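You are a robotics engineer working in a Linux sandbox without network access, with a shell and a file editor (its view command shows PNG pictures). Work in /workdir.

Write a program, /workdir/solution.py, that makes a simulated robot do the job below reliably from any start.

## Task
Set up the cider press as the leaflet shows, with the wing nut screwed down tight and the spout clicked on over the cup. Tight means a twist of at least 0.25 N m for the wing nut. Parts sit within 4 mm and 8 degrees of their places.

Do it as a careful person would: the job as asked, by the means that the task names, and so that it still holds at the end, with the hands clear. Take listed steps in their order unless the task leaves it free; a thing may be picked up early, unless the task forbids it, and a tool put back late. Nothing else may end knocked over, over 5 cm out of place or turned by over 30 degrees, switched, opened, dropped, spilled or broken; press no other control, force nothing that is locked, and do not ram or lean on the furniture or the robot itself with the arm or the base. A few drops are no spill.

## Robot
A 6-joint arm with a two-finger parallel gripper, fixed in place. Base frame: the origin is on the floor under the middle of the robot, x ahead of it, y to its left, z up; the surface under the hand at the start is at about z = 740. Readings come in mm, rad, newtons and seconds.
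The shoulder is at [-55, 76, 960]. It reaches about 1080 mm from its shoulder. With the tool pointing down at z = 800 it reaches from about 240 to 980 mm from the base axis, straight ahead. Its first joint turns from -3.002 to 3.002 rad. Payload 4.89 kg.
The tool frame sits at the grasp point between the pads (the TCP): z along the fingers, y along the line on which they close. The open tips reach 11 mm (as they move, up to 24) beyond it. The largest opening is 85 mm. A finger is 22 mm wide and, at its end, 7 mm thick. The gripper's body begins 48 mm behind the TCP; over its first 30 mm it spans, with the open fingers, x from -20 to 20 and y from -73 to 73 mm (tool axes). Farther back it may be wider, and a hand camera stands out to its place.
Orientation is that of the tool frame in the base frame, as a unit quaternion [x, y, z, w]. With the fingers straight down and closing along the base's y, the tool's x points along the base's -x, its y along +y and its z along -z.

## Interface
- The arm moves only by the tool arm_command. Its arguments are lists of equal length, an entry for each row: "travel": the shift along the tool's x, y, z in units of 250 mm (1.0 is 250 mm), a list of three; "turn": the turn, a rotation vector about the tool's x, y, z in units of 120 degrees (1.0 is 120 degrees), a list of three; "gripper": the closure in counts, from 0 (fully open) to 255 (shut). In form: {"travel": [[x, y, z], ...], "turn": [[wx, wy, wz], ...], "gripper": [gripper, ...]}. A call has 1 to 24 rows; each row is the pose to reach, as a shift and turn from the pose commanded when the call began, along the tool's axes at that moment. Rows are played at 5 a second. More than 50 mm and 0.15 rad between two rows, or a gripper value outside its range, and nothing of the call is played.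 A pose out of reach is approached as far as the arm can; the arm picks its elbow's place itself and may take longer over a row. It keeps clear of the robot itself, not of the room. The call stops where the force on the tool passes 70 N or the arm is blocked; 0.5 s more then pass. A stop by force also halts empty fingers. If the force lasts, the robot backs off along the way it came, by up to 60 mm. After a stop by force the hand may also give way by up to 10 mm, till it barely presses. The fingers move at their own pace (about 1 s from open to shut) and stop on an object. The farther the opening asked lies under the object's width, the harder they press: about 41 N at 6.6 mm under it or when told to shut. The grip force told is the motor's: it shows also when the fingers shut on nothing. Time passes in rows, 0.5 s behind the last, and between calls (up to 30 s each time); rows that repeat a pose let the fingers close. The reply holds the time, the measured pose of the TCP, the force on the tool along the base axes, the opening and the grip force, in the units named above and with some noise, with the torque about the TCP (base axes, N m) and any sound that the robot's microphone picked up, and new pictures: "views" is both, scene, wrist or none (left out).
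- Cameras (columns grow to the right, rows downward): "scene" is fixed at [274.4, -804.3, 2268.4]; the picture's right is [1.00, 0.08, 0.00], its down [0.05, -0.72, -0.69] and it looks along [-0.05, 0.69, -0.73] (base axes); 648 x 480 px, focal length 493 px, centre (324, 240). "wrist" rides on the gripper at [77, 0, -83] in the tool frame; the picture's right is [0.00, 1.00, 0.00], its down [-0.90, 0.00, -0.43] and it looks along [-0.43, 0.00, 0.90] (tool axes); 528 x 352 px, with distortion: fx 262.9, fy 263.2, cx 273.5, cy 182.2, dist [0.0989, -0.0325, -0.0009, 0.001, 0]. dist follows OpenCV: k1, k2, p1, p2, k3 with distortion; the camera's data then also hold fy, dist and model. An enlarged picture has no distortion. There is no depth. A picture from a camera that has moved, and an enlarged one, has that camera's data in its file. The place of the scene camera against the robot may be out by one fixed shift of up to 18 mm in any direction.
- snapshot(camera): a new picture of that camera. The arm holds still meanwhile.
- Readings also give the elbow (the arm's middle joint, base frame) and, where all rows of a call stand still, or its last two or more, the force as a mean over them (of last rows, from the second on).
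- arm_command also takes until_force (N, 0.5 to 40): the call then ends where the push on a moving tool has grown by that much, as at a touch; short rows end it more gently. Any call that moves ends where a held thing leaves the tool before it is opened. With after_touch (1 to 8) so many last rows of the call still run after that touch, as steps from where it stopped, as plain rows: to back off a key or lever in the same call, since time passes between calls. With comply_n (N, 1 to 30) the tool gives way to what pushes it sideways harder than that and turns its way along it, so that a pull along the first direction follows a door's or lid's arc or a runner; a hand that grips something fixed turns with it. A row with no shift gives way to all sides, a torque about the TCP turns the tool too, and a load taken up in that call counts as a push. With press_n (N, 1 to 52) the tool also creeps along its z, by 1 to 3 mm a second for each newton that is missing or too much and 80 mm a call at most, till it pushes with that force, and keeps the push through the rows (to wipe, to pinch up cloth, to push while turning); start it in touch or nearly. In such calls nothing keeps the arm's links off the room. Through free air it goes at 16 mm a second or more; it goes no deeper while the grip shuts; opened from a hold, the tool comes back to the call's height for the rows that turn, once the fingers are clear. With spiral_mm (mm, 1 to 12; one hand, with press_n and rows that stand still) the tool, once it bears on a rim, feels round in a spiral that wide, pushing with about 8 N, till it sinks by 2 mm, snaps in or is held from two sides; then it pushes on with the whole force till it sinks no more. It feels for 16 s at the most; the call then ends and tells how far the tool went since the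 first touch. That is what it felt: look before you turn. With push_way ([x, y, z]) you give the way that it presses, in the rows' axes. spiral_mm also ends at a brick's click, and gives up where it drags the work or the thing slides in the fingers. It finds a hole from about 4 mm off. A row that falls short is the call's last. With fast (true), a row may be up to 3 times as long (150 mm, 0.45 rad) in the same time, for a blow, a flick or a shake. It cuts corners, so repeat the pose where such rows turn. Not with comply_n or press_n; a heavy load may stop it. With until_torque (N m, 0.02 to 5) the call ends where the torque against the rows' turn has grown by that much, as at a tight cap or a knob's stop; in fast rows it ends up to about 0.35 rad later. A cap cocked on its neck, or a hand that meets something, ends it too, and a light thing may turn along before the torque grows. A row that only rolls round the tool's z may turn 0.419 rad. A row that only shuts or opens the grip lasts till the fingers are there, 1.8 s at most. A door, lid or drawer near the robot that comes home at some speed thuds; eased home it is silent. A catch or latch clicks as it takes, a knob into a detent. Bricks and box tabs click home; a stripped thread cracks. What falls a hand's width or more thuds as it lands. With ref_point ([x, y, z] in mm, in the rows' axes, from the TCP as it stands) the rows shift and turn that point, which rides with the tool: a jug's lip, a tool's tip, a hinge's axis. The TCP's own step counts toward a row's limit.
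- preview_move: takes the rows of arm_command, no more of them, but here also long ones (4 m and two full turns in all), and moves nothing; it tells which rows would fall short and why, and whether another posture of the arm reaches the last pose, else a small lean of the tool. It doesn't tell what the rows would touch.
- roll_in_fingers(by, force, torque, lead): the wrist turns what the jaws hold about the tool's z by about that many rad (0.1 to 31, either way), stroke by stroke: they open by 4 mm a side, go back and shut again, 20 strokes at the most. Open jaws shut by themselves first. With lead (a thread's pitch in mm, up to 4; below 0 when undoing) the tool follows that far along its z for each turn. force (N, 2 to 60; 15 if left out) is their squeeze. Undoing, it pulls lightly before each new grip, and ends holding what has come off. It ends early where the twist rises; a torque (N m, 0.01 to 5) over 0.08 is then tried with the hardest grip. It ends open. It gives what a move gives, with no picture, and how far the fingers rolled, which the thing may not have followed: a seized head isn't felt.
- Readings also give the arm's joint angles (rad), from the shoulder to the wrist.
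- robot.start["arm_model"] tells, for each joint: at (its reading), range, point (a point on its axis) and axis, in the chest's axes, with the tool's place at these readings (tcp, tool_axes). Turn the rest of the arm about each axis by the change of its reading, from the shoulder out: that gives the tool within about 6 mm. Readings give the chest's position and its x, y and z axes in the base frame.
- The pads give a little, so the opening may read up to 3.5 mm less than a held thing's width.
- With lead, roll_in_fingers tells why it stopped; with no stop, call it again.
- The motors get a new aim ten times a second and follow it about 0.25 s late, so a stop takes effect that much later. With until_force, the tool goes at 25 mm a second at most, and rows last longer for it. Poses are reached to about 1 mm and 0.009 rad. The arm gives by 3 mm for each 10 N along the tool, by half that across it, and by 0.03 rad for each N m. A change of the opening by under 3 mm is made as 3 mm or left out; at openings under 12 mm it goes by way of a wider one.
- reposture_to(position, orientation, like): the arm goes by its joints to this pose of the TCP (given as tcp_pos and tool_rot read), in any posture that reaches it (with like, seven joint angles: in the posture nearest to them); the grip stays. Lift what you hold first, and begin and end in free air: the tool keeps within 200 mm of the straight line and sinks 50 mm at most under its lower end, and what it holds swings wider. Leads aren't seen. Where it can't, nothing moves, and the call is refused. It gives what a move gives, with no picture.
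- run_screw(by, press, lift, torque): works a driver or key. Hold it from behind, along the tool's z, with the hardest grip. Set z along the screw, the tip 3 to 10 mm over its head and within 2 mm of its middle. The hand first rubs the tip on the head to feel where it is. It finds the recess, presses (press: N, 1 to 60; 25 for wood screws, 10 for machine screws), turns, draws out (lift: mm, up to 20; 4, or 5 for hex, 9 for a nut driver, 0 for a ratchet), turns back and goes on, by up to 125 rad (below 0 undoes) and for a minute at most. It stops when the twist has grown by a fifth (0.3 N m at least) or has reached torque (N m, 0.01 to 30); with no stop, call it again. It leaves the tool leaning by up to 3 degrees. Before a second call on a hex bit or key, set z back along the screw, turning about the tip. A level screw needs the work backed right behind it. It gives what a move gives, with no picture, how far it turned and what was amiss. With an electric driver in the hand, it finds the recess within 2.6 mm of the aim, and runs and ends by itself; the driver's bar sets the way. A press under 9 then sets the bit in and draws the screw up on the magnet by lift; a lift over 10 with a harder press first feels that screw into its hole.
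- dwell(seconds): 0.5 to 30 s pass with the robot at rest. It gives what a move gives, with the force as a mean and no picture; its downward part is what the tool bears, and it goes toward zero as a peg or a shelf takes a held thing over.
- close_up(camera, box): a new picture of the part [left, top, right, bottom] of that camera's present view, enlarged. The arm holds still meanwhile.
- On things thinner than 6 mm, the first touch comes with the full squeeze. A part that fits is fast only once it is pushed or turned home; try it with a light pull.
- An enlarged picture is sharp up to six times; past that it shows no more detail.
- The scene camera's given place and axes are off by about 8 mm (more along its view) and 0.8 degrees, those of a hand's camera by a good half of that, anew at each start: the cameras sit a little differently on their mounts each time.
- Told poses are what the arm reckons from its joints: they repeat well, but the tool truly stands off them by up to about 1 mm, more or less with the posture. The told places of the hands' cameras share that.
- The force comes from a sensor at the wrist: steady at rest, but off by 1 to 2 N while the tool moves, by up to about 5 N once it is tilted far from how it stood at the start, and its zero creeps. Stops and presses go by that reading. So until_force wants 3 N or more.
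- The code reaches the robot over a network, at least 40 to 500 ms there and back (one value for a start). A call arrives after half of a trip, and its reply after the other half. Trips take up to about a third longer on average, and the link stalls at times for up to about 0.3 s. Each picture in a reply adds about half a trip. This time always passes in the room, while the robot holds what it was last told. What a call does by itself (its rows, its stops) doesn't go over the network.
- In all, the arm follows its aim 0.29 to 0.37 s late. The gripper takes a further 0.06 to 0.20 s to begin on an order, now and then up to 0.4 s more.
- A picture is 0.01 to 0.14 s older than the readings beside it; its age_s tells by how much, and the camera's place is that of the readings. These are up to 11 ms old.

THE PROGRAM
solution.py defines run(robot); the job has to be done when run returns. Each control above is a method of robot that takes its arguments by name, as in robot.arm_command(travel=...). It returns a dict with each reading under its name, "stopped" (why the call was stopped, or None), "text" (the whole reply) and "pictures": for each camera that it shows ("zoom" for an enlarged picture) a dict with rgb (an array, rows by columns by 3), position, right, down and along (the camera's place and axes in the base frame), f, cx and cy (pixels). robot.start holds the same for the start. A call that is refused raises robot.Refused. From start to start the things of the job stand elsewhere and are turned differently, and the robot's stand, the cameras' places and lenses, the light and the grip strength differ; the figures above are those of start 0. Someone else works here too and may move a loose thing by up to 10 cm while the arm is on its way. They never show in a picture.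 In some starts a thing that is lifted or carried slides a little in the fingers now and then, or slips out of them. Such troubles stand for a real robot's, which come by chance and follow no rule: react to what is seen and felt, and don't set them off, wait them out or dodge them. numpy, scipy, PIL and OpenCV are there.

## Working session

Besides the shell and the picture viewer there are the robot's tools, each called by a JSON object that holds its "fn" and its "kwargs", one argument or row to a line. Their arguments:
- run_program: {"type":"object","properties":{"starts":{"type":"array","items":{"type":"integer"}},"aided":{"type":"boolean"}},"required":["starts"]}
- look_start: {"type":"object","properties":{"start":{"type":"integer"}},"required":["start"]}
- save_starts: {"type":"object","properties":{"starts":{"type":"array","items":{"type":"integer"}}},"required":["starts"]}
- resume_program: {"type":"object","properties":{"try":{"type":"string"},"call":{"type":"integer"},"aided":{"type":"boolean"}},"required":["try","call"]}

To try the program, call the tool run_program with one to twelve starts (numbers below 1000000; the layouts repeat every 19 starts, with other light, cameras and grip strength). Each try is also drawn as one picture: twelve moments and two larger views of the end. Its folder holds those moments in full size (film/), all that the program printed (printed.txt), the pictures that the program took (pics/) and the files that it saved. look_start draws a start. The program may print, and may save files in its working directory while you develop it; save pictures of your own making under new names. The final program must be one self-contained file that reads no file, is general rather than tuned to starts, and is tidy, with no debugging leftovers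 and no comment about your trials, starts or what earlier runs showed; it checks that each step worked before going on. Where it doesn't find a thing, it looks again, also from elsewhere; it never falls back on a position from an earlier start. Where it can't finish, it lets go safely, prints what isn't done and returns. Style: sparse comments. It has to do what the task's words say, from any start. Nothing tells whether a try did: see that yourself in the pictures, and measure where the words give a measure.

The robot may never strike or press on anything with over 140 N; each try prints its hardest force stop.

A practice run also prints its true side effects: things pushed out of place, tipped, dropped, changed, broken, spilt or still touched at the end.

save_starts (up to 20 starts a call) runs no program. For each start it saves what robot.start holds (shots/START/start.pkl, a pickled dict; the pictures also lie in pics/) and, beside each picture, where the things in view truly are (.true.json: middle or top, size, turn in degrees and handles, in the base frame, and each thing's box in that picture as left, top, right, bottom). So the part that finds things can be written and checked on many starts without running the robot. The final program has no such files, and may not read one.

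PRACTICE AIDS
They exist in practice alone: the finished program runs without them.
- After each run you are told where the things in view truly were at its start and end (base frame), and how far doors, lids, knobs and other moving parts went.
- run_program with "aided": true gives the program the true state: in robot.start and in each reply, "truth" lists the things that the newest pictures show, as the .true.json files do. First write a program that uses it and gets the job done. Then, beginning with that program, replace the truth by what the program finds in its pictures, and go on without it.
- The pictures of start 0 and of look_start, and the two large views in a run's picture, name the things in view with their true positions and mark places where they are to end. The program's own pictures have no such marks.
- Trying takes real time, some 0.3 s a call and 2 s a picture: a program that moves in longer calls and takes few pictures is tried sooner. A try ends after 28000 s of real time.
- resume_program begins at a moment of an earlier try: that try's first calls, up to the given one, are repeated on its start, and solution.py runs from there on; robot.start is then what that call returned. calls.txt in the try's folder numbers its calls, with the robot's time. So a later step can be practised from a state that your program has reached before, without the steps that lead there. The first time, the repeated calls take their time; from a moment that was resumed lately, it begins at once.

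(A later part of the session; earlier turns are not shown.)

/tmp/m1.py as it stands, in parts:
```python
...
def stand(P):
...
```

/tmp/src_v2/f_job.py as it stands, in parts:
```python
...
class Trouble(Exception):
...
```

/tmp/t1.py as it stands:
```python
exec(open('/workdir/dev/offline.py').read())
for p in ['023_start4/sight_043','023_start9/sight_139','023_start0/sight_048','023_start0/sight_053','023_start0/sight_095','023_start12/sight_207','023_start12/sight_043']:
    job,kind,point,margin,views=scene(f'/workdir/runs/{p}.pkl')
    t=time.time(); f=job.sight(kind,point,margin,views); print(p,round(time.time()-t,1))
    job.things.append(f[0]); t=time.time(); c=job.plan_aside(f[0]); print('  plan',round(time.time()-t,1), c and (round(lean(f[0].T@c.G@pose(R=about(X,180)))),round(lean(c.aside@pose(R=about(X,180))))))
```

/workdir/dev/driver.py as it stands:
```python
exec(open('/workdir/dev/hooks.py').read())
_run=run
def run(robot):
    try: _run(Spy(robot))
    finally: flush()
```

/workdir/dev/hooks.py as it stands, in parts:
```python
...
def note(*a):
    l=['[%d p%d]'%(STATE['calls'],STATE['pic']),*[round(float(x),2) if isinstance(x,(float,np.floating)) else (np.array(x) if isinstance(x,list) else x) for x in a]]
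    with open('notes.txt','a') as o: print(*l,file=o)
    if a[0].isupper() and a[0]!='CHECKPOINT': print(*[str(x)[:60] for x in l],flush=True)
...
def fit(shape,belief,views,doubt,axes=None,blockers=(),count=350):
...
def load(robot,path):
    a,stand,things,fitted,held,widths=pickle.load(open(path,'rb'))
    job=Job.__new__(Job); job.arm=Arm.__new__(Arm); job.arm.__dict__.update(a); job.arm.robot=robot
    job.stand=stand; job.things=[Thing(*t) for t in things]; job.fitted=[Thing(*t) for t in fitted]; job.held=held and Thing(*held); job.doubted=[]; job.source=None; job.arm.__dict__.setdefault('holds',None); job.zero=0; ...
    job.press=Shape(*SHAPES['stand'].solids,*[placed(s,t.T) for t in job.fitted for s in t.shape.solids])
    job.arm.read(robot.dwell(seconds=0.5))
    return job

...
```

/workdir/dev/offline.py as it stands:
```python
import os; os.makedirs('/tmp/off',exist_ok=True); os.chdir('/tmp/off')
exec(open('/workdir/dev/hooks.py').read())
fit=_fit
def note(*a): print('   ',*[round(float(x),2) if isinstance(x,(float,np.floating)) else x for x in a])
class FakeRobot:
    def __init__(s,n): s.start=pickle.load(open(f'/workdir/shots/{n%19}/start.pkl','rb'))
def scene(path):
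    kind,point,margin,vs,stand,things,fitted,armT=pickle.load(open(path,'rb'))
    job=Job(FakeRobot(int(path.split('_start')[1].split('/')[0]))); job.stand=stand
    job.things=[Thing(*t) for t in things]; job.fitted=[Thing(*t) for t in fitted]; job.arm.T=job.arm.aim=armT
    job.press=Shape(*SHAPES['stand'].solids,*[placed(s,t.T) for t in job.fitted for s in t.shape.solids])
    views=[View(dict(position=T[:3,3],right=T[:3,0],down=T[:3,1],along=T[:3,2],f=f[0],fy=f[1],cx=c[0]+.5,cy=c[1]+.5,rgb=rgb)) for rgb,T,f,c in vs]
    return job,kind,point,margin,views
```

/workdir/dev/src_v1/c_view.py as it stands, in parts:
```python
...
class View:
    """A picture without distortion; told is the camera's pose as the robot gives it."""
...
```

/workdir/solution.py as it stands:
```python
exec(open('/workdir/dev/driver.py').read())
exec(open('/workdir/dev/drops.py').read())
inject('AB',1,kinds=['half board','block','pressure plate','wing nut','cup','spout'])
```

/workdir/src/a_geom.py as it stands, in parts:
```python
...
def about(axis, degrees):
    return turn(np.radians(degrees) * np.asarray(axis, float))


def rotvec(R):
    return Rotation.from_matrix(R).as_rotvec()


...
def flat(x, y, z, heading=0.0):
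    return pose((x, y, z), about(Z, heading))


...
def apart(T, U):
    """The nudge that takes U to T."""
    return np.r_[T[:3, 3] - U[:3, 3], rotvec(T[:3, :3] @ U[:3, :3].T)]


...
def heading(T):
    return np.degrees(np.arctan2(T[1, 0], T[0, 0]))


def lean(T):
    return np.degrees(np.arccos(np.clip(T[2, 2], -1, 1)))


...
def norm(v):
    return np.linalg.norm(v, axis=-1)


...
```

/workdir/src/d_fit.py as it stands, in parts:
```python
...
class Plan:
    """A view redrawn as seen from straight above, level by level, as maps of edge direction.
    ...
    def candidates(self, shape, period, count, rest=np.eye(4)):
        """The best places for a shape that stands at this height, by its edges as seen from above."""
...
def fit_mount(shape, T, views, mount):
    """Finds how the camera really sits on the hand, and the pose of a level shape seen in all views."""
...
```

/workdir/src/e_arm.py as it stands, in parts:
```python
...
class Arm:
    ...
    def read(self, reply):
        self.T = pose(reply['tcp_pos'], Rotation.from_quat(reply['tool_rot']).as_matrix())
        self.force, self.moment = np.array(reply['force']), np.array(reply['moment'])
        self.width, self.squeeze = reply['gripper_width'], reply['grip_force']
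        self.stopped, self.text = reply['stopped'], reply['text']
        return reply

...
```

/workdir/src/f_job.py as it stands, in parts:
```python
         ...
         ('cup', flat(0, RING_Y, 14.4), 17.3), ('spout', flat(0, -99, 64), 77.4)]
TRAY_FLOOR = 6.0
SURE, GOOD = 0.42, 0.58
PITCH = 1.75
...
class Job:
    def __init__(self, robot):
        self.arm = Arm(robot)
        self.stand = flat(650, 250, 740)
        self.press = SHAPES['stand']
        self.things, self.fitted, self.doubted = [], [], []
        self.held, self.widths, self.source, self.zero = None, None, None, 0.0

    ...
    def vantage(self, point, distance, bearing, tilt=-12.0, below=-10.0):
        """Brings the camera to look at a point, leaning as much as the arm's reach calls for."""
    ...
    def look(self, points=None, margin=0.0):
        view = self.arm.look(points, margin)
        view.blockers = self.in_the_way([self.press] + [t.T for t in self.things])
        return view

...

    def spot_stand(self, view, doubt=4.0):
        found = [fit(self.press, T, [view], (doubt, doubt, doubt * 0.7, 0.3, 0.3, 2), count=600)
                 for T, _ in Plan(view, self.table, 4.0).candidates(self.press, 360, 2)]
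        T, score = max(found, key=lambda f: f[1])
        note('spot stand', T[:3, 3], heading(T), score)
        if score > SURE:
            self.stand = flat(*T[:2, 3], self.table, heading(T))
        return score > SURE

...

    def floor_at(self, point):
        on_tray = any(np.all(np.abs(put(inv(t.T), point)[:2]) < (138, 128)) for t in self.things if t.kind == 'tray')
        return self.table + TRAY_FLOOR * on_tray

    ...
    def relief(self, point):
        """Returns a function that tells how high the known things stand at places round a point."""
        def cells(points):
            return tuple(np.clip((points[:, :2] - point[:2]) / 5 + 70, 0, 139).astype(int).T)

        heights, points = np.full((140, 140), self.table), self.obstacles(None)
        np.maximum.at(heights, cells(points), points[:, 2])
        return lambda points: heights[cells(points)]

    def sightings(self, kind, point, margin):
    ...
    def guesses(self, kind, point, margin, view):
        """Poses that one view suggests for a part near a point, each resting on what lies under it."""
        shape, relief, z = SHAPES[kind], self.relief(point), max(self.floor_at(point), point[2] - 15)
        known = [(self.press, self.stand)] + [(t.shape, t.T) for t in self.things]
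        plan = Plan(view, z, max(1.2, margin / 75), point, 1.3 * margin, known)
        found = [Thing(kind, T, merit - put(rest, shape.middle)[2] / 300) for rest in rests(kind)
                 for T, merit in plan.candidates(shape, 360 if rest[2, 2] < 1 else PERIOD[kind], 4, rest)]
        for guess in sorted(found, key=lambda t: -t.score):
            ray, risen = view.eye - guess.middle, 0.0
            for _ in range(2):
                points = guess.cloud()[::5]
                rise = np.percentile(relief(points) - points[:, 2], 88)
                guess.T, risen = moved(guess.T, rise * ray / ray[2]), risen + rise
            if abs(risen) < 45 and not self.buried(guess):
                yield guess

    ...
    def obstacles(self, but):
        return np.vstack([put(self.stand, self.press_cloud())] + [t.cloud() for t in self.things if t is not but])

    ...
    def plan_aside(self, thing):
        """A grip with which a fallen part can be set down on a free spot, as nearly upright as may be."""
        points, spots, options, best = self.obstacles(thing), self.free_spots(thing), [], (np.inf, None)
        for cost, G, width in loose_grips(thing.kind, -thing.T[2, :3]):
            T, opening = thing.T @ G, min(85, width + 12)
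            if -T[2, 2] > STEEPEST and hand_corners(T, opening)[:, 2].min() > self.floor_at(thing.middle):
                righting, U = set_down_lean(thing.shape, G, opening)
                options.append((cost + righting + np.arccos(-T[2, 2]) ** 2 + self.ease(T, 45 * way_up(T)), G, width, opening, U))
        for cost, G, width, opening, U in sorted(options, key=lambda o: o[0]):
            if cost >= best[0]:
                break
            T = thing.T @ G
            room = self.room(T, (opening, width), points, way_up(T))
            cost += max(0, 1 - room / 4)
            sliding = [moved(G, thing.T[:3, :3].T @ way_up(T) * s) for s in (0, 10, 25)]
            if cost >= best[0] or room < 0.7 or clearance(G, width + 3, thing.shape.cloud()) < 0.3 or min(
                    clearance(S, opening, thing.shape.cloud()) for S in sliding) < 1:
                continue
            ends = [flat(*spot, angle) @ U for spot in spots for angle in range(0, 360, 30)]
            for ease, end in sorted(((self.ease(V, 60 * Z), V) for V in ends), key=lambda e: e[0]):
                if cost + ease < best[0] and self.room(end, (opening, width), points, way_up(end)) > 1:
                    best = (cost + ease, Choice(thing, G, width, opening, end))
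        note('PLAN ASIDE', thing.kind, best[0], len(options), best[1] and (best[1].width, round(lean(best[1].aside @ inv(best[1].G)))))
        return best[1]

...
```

```bash
cd /workdir; nproc; free -g | head -2; ls runs/02*/sight_*.pkl | wc -l; python3 - <<'E'
import re
p='src/f_job.py'; s=open(p).read()
s=s.replace("""        heights, points = np.full((140, 140), self.table), self.obstacles(None)
        np.maximum.at(heights, cells(points), points[:, 2])
""","""        heights, points = np.full((140, 140), self.table), self.obstacles(None)
        points = points[points[:, 2] < point[2] + 35]
        np.maximum.at(heights, cells(points), points[:, 2])
""")
s=s.replace("""                rise = np.percentile(relief(points) - points[:, 2], 88)
""","""                rise = max(np.percentile(relief(points) - points[:, 2], 88), self.floor_at(guess.middle) - points[:, 2].min())
""")
s=s.replace("np.arccos(-T[2, 2]) ** 2 + self.ease","np.radians(180 - lean(T)) ** 2 + self.ease")
open(p,'w').write(s)
E
time python3 /tmp/t1.py
```

```text
2
               total        used        free      shared  buff/cache   available
Mem:               3           0           3           0           0           3
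140
    sightings half board 80.1 (144, 45, 19, 157, 0.81) (144, 45, 19, 157, 0.8) (140, 46, 21, 174, 0.52) (143, 60, 19, 158, 0.46) (140, 50, 21, 161, 0.35)
023_start4/sight_043 12.1
    PLAN ASIDE half board 10.6 491 (np.float64(43.160035772695316), 86)
  plan 1.2 (37, 64)
    sightings wing nut 61.1 (373, -123, 17, 138, 0.58) (373, -123, 17, 138, 0.58) (379, -124, 24, 42, 0.33) (379, -124, 24, 43, 0.32) (375, -123, 11, 100, 0.26) (380, -123, 13, 176, 0.22)
023_start9/sight_139 7.0
    PLAN ASIDE wing nut 4.64 763 (np.float64(73.60000000000001), 24)
  plan 0.8 (50, 64)
    sightings half board 80.1 (107, 31, 28, 0, 0.69) (107, 31, 28, 0, 0.68) (107, 31, 14, 179, 0.73) (107, 31, 14, 179, 0.69) (117, 45, 16, 153, 0.34) (127, 55, 17, 151, 0.27)
023_start0/sight_048 12.5
    PLAN ASIDE half board 0.51 1191 (np.float64(44.287190585387876), 0)
  plan 1.1 (20, 20)
    sightings half board 80.1 (-229, -114, 20, 179, 0.8) (-229, -114, 20, 179, 0.8) (-222, -102, 20, 179, 0.56) (-231, -110, 19, 151, 0.51) (-229, -113, 22, 168, 0.44) (-230, -118, 25, 157, 0.37)
023_start0/sight_053 12.7
    PLAN ASIDE half board 8.35 1277 (np.float64(41.71765769088344), 56)
  plan 1.1 (60, 64)
    sightings block 65.55 (288, 13, 26, 86, 0.73) (288, 13, 26, 86, 0.73) (287, 61, 54, 73, 0.35) (288, 16, 35, 87, 0.29) (286, 12, 27, 3, 0.29) (282, 66, 21, 17, 0.28)
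023_start0/sight_095 6.7
    PLAN ASIDE block 3.9 1269 (np.float64(82.3), 22)
  plan 1.1 (17, 64)
    sightings cup 56.13 (-108, -80, 27, 26, 0.79) (-114, -77, 30, 171, 0.41) (-108, -80, 36, 150, 0.37) (-109, -72, 26, 165, 0.33) (-115, -76, 22, 10, 0.3) (-115, -77, 31, 92, 0.28)
023_start12/sight_207 5.6
    PLAN ASIDE cup 0.33 5013 (np.float64(55.3), 0)
  plan 4.0 (10, 16)
    sightings half board 80.1 (121, -27, 21, 90, 0.77) (121, -27, 21, 89, 0.71) (120, -26, 34, 90, 0.49) (124, -25, 25, 79, 0.43) (103, -21, 40, 88, 0.34) (120, -26, 35, 91, 0.33)
023_start12/sight_043 12.3
    PLAN ASIDE half board 3.5 1112 (np.float64(80.5), 0)
  plan 1.1 (50, 40)
real	1m19.735s
user	1m53.710s
sys	0m1.038s
```

```bash
cd /workdir; for r in runs/019_* runs/018_* runs/023_*; do echo $r $(grep -E "calibration view" $r/notes.txt | awk '{print $NF}' | tr '\n' ' ') "|" $(grep -E "\] mount" $r/notes.txt | cut -d' ' -f4-); done
```

```text
runs/019_start1 0.66 0.68 0.66 0.7 0.65 | [ 0.96 -0.2 4.69] [ 0.04 -0.02 -0.38] [673.14 305.09 740.9 ] -45.3 [0.64 0.65 0.61 0.68 0.64]
runs/019_start10 0.7 0.7 0.75 0.72 0.68 | [-0.78 -2.41 0.2 ] [-0.25 -0.16 -0.26] [637.79 411.17 740.43] -44.88 [0.69 0.68 0.73 0.71 0.69]
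runs/019_start11 0.65 0.65 0.67 0.69 0.65 | [-0.03 -3.53 -1.23] [-0.4 0.13 -0.26] [673.48 305.76 741.04] -44.85 [0.65 0.64 0.67 0.66 0.63]
runs/019_start12 0.65 0.66 0.7 0.67 0.66 | [-0.83 -1.59 0.91] [-0.23 -0.5 -0.18] [637.91 412.1 739.47] -44.87 [0.64 0.65 0.68 0.64 0.66]
runs/019_start13 0.68 0.68 0.72 0.71 0.68 | [-2.69 -2.04 -0.99] [-0.19 0.1 0.03] [673.01 447.22 740.09] -44.77 [0.68 0.64 0.7 0.7 0.68]
runs/019_start14 0.73 0.71 0.72 0.72 0.69 | [-1.51 2.77 -2.13] [-0.35 0.29 -0.03] [673.39 306.19 739.99] -44.88 [0.71 0.69 0.71 0.69 0.67]
runs/019_start15 0.62 0.65 0.67 0.66 0.64 | [ 1. -3.61 -1.39] [-0.01 -0.77 -0.62] [638.95 410.76 740.77] -45.25 [0.6 0.64 0.65 0.62 0.63]
runs/019_start16 0.71 0.7 0.71 0.72 0.67 | [0.69 0.69 5.52] [ 0.1 0.12 -0.13] [602.84 305.37 739.74] -44.83 [0.71 0.68 0.68 0.68 0.68]
runs/019_start17 0.68 0.66 0.68 0.7 0.67 | [ 2.3 1.46 -5.69] [ 0.04 0.06 -0.01] [672.85 234.13 740.05] -44.86 [0.67 0.66 0.67 0.69 0.66]
runs/019_start3 0.62 0.61 0.64 0.66 0.62 | [-5.9 -1.39 2.6 ] [-0.28 0.06 -0.08] [778.91 271. 740.4 ] -44.59 [0.61 0.58 0.61 0.64 0.61]
runs/019_start8 0.68 0.66 0.69 0.7 0.43 | [-0.66 2.82 10.78] [-0.33 0.31 0.16] [602.31 234.69 739.79] -44.85 [0.67 0.67 0.67 0.69 0.69]
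runs/019_start9 0.6 0.61 0.54 0.63 0.62 | [-0.08 -3.37 3.72] [-0.06 -0.15 0.07] [602.06 376.15 740. ] -45.26 [0.58 0.58 0.53 0.61 0.61]
runs/018_start2 |
runs/018_start3 |
runs/018_start4 |
runs/018_start5 |
runs/018_start6 |
runs/018_start7 |
runs/023_start0 0.7 0.7 0.7 0.72 0.68 | [-4.36 0.08 -5.14] [ 0.23 -0.05 -0.37] [637.81 340.28 739.38] -45.01 [0.7 0.7 0.67 0.7 0.67]
runs/023_start12 0.64 0.66 0.69 0.67 0.64 | [-0.68 -1.66 0.61] [-0.26 -0.53 -0.11] [637.87 412.08 739.78] -44.94 [0.63 0.64 0.67 0.62 0.65]
runs/023_start4 0.73 0.73 0.73 0.73 0.69 | [-1.27 1.27 0.3 ] [-0.1 -0.04 -0.37] [637.12 340.8 739.63] -45.09 [0.72 0.72 0.69 0.72 0.68]
runs/023_start9 0.59 0.61 0.56 0.62 0.62 | [ 0.14 -3.41 3.57] [-0.07 -0.18 0.09] [602.09 376.1 740.07] -45.28 [0.58 0.6 0.53 0.61 0.61]grep: runs/018_start2/notes.txt: No such file or directory
grep: runs/018_start2/notes.txt: No such file or directory
grep: runs/018_start3/notes.txt: No such file or directory
grep: runs/018_start3/notes.txt: No such file or directory
grep: runs/018_start4/notes.txt: No such file or directory
grep: runs/018_start4/notes.txt: No such file or directory
grep: runs/018_start5/notes.txt: No such file or directory
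grep: runs/018_start5/notes.txt: No such file or directory
grep: runs/018_start6/notes.txt: No such file or directory
grep: runs/018_start6/notes.txt: No such file or directory
grep: runs/018_start7/notes.txt: No such file or directory
grep: runs/018_start7/notes.txt: No such file or directory
```

```bash
cd /workdir; ls shots | tr '\n' ' '; ls shots/0 shots/0/pics; cat > /tmp/t2.py <<'E'
exec(open('/workdir/dev/offline.py').read())
for n in sorted(int(d) for d in os.listdir('/workdir/shots')):
    st=pickle.load(open(f'/workdir/shots/{n}/start.pkl','rb'))
    tr=json.load(open(glob.glob(f'/workdir/shots/{n}/pics/*scene*.true.json')[0]))
    tr=tr if isinstance(tr,list) else tr.get('things',tr)
    s=[t for t in tr if 'stand' in t['name'] or 'press' in t['name']][0]
    v=View(st['pictures']['scene'])
    t=time.time()
    c=Plan(v,740,5.0,np.array([400.,0,0]),800).candidates(SHAPES['stand'],360,3)
    print(n,s['name'],s.get('middle',s.get('top')),[(T[:2,3].round(),round(heading(T)),round(m,2)) for T,m in c],round(time.time()-t,1))
E
python3 /tmp/t2.py
```

```text
0 1 10 11 12 13 14 15 16 17 18 2 3 4 5 6 7 8 9 shots/0:
pics
start.pkl

shots/0/pics:
000_scene.json
000_scene.png
000_scene.true.json
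000_wrist.json
000_wrist.png
000_wrist.true.json
0 cider press stand None [(array([624., 361.]), -45, np.float64(0.62)), (array([623., 357.]), 40, np.float64(0.47)), (array([623., 356.]), 140, np.float64(0.46))] 0.2
1 cider press stand None [(array([669., 307.]), -58, np.float64(0.49)), (array([670., 306.]), -171, np.float64(0.49)), (array([666., 309.]), 45, np.float64(0.46))] 0.2
2 cider press stand None [(array([ 447., -356.]), -140, np.float64(0.34)), (array([ 363., -361.]), 140, np.float64(0.29)), (array([ 559., -260.]), -81, np.float64(0.29))] 0.1
3 cider press stand None [(array([804., 287.]), -45, np.float64(0.62)), (array([11., 72.]), 45, np.float64(0.54)), (array([13., 74.]), -176, np.float64(0.54))] 0.3
4 cider press stand None [(array([627., 328.]), -40, np.float64(0.52)), (array([624., 328.]), -135, np.float64(0.5)), (array([ 4., 25.]), 162, np.float64(0.49))] 0.2
5 cider press stand None [(array([696., 216.]), -49, np.float64(0.62)), (array([693., 218.]), 140, np.float64(0.49)), (array([689., 216.]), 50, np.float64(0.44))] 0.3
6 cider press stand None [(array([637., 220.]), -40, np.float64(0.63)), (array([638., 225.]), -148, np.float64(0.5)), (array([638., 223.]), 140, np.float64(0.49))] 0.3
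7 cider press stand None [(array([629., 303.]), -45, np.float64(0.61)), (array([628., 303.]), 140, np.float64(0.49)), (array([ 639., -255.]), -135, np.float64(0.43))] 0.2
8 cider press stand None [(array([614., 246.]), -45, np.float64(0.64)), (array([614., 247.]), -135, np.float64(0.49)), (array([619., 249.]), 18, np.float64(0.43))] 0.3
9 cider press stand None [(array([612., 362.]), -40, np.float64(0.6)), (array([618., 367.]), 40, np.float64(0.51)), (array([614., 364.]), 130, np.float64(0.5))] 0.3
10 cider press stand None [(array([-40.,  78.]), 36, np.float64(0.5)), (array([47.,  2.]), 176, np.float64(0.48)), (array([-38.,  77.]), 166, np.float64(0.48))] 0.2
11 cider press stand None [(array([689., 323.]), -45, np.float64(0.68)), (array([688., 318.]), 140, np.float64(0.52)), (array([40., 73.]), 0, np.float64(0.52))] 0.2
12 cider press stand None [(array([652., 432.]), -40, np.float64(0.62)), (array([652., 436.]), -140, np.float64(0.51)), (array([653., 437.]), 40, np.float64(0.5))] 0.3
13 cider press stand None [(array([687., 416.]), -40, np.float64(0.63)), (array([-1.,  2.]), 18, np.float64(0.54)), (array([6., 0.]), 90, np.float64(0.54))] 0.2
14 cider press stand None [(array([ 34., 147.]), 18, np.float64(0.46)), (array([49., 33.]), -58, np.float64(0.44)), (array([ 28., 151.]), -176, np.float64(0.43))] 0.2
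15 cider press stand None [(array([49., 61.]), 162, np.float64(0.48)), (array([404., 638.]), -45, np.float64(0.44)), (array([50., 66.]), 36, np.float64(0.43))] 0.2
16 cider press stand None [(array([679., 299.]), -45, np.float64(0.57)), (array([674., 303.]), 68, np.float64(0.48)), (array([674., 301.]), -135, np.float64(0.47))] 0.3
17 cider press stand None [(array([679., 243.]), -45, np.float64(0.68)), (array([673., 238.]), 140, np.float64(0.54)), (array([22., 83.]), 32, np.float64(0.52))] 0.2
18 cider press stand None [(array([ -89., -698.]), 122, np.float64(0.21)), (array([ 426., -625.]), 90, np.float64(0.2)), (array([ -27., -774.]), -148, np.float64(0.2))] 0.1
```

View /workdir/start0/pics/000_scene.png

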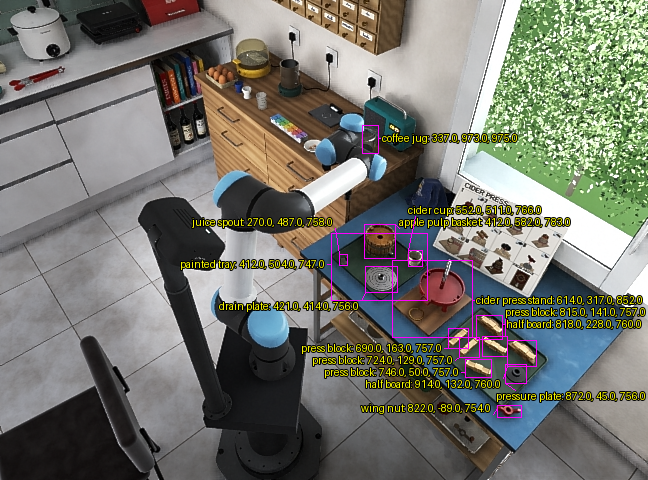

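```bash
cd /workdir; python3 - <<'E'
p='src/f_job.py'; s=open(p).read()
a=s.index("    def spot_stand("); b=s.index("    def floor_at(")
s=s[:a]+'''    def spot_stand(self, view, guesses=()):
        """The stand's pose that a view bears out best, and how well."""
        guesses = [*guesses, *(T for T, _ in Plan(view, self.table, 4.0).candidates(self.press, 360, 2))]
        return max((fit(self.press, T, [view], (6, 6, 5, 0.6, 0.6, 1.8), count=600) for T in guesses), key=lambda f: f[1])

    def find_stand(self):
        """Looks where the stand was last seen, then along an arc in front of the robot."""
        arc = [about(Z, angle) @ [700, 0, self.table] for angle in (25, 5, 45, -20, 65, -45)]
        for point in [self.stand[:3, 3]] * self.located + arc:
            self.vantage(point, 560, heading(self.stand) + 90 if self.fitted else 20, below=-12)
            for guess, _ in Plan(self.look(), self.table, 4.0, point, 400).candidates(self.press, 360, 3):
                T, score = self.spot_stand(self.look(put(guess, self.press.v), 50))
                note('spot stand', T[:3, 3], heading(T), score)
                if score > SURE:
                    self.stand, self.located = flat(*T[:2, 3], self.table, heading(T)), True
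                    return
        raise Trouble('the press stand was not found')

    def calibrate(self):
        """Looks at the stand from all round, which tells how the camera sits on the hand."""
        stations = [(0, 0, 330), (180, 0, 330), (90, 25, 360), (45, -15, 380), (-90, -5, 260)]
        for _ in range(4):
            self.find_stand()
            views, alone = [], []
            for bearing, tilt, distance in stations:
                self.vantage(put(self.stand, [0, -15, 90]), distance, heading(self.stand) + bearing, tilt, -8)
                view = self.look(put(self.stand, self.press.v), 18)
                T, score = self.spot_stand(view, [self.stand])
                note('calibration view', score)
                if score < SURE or norm(apart(T, self.stand)[:2]) > 40:
                    break
                views.append((view, T))
                alone.append(score)
            else:
                T, mount, scores = fit_mount(self.press, self.stand, views, self.arm.mount)
                note('mount', mount[:3, 3], np.degrees(rotvec(mount[:3, :3])), T[:3, 3], heading(T), scores)
                if min(np.subtract(scores, alone)) > -0.09:
                    self.stand, self.arm.mount = T, mount
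                    return
        raise Trouble('the camera could not be set against the stand')

'''+s[b:]
s=s.replace("self.stand = flat(650, 250, 740)\n","self.stand, self.located = flat(0, 0, TABLE), False\n")
s=s.replace("TRAY_FLOOR = 6.0\n","TABLE, TRAY_FLOOR = 740.0, 6.0\n")
open(p,'w').write(s)
E
sed -i 's/job.doubted=\[\]; /job.doubted=[]; job.located=True; /' dev/hooks.py
cp dev/driver.py solution.py
```

```text
(no output)
```

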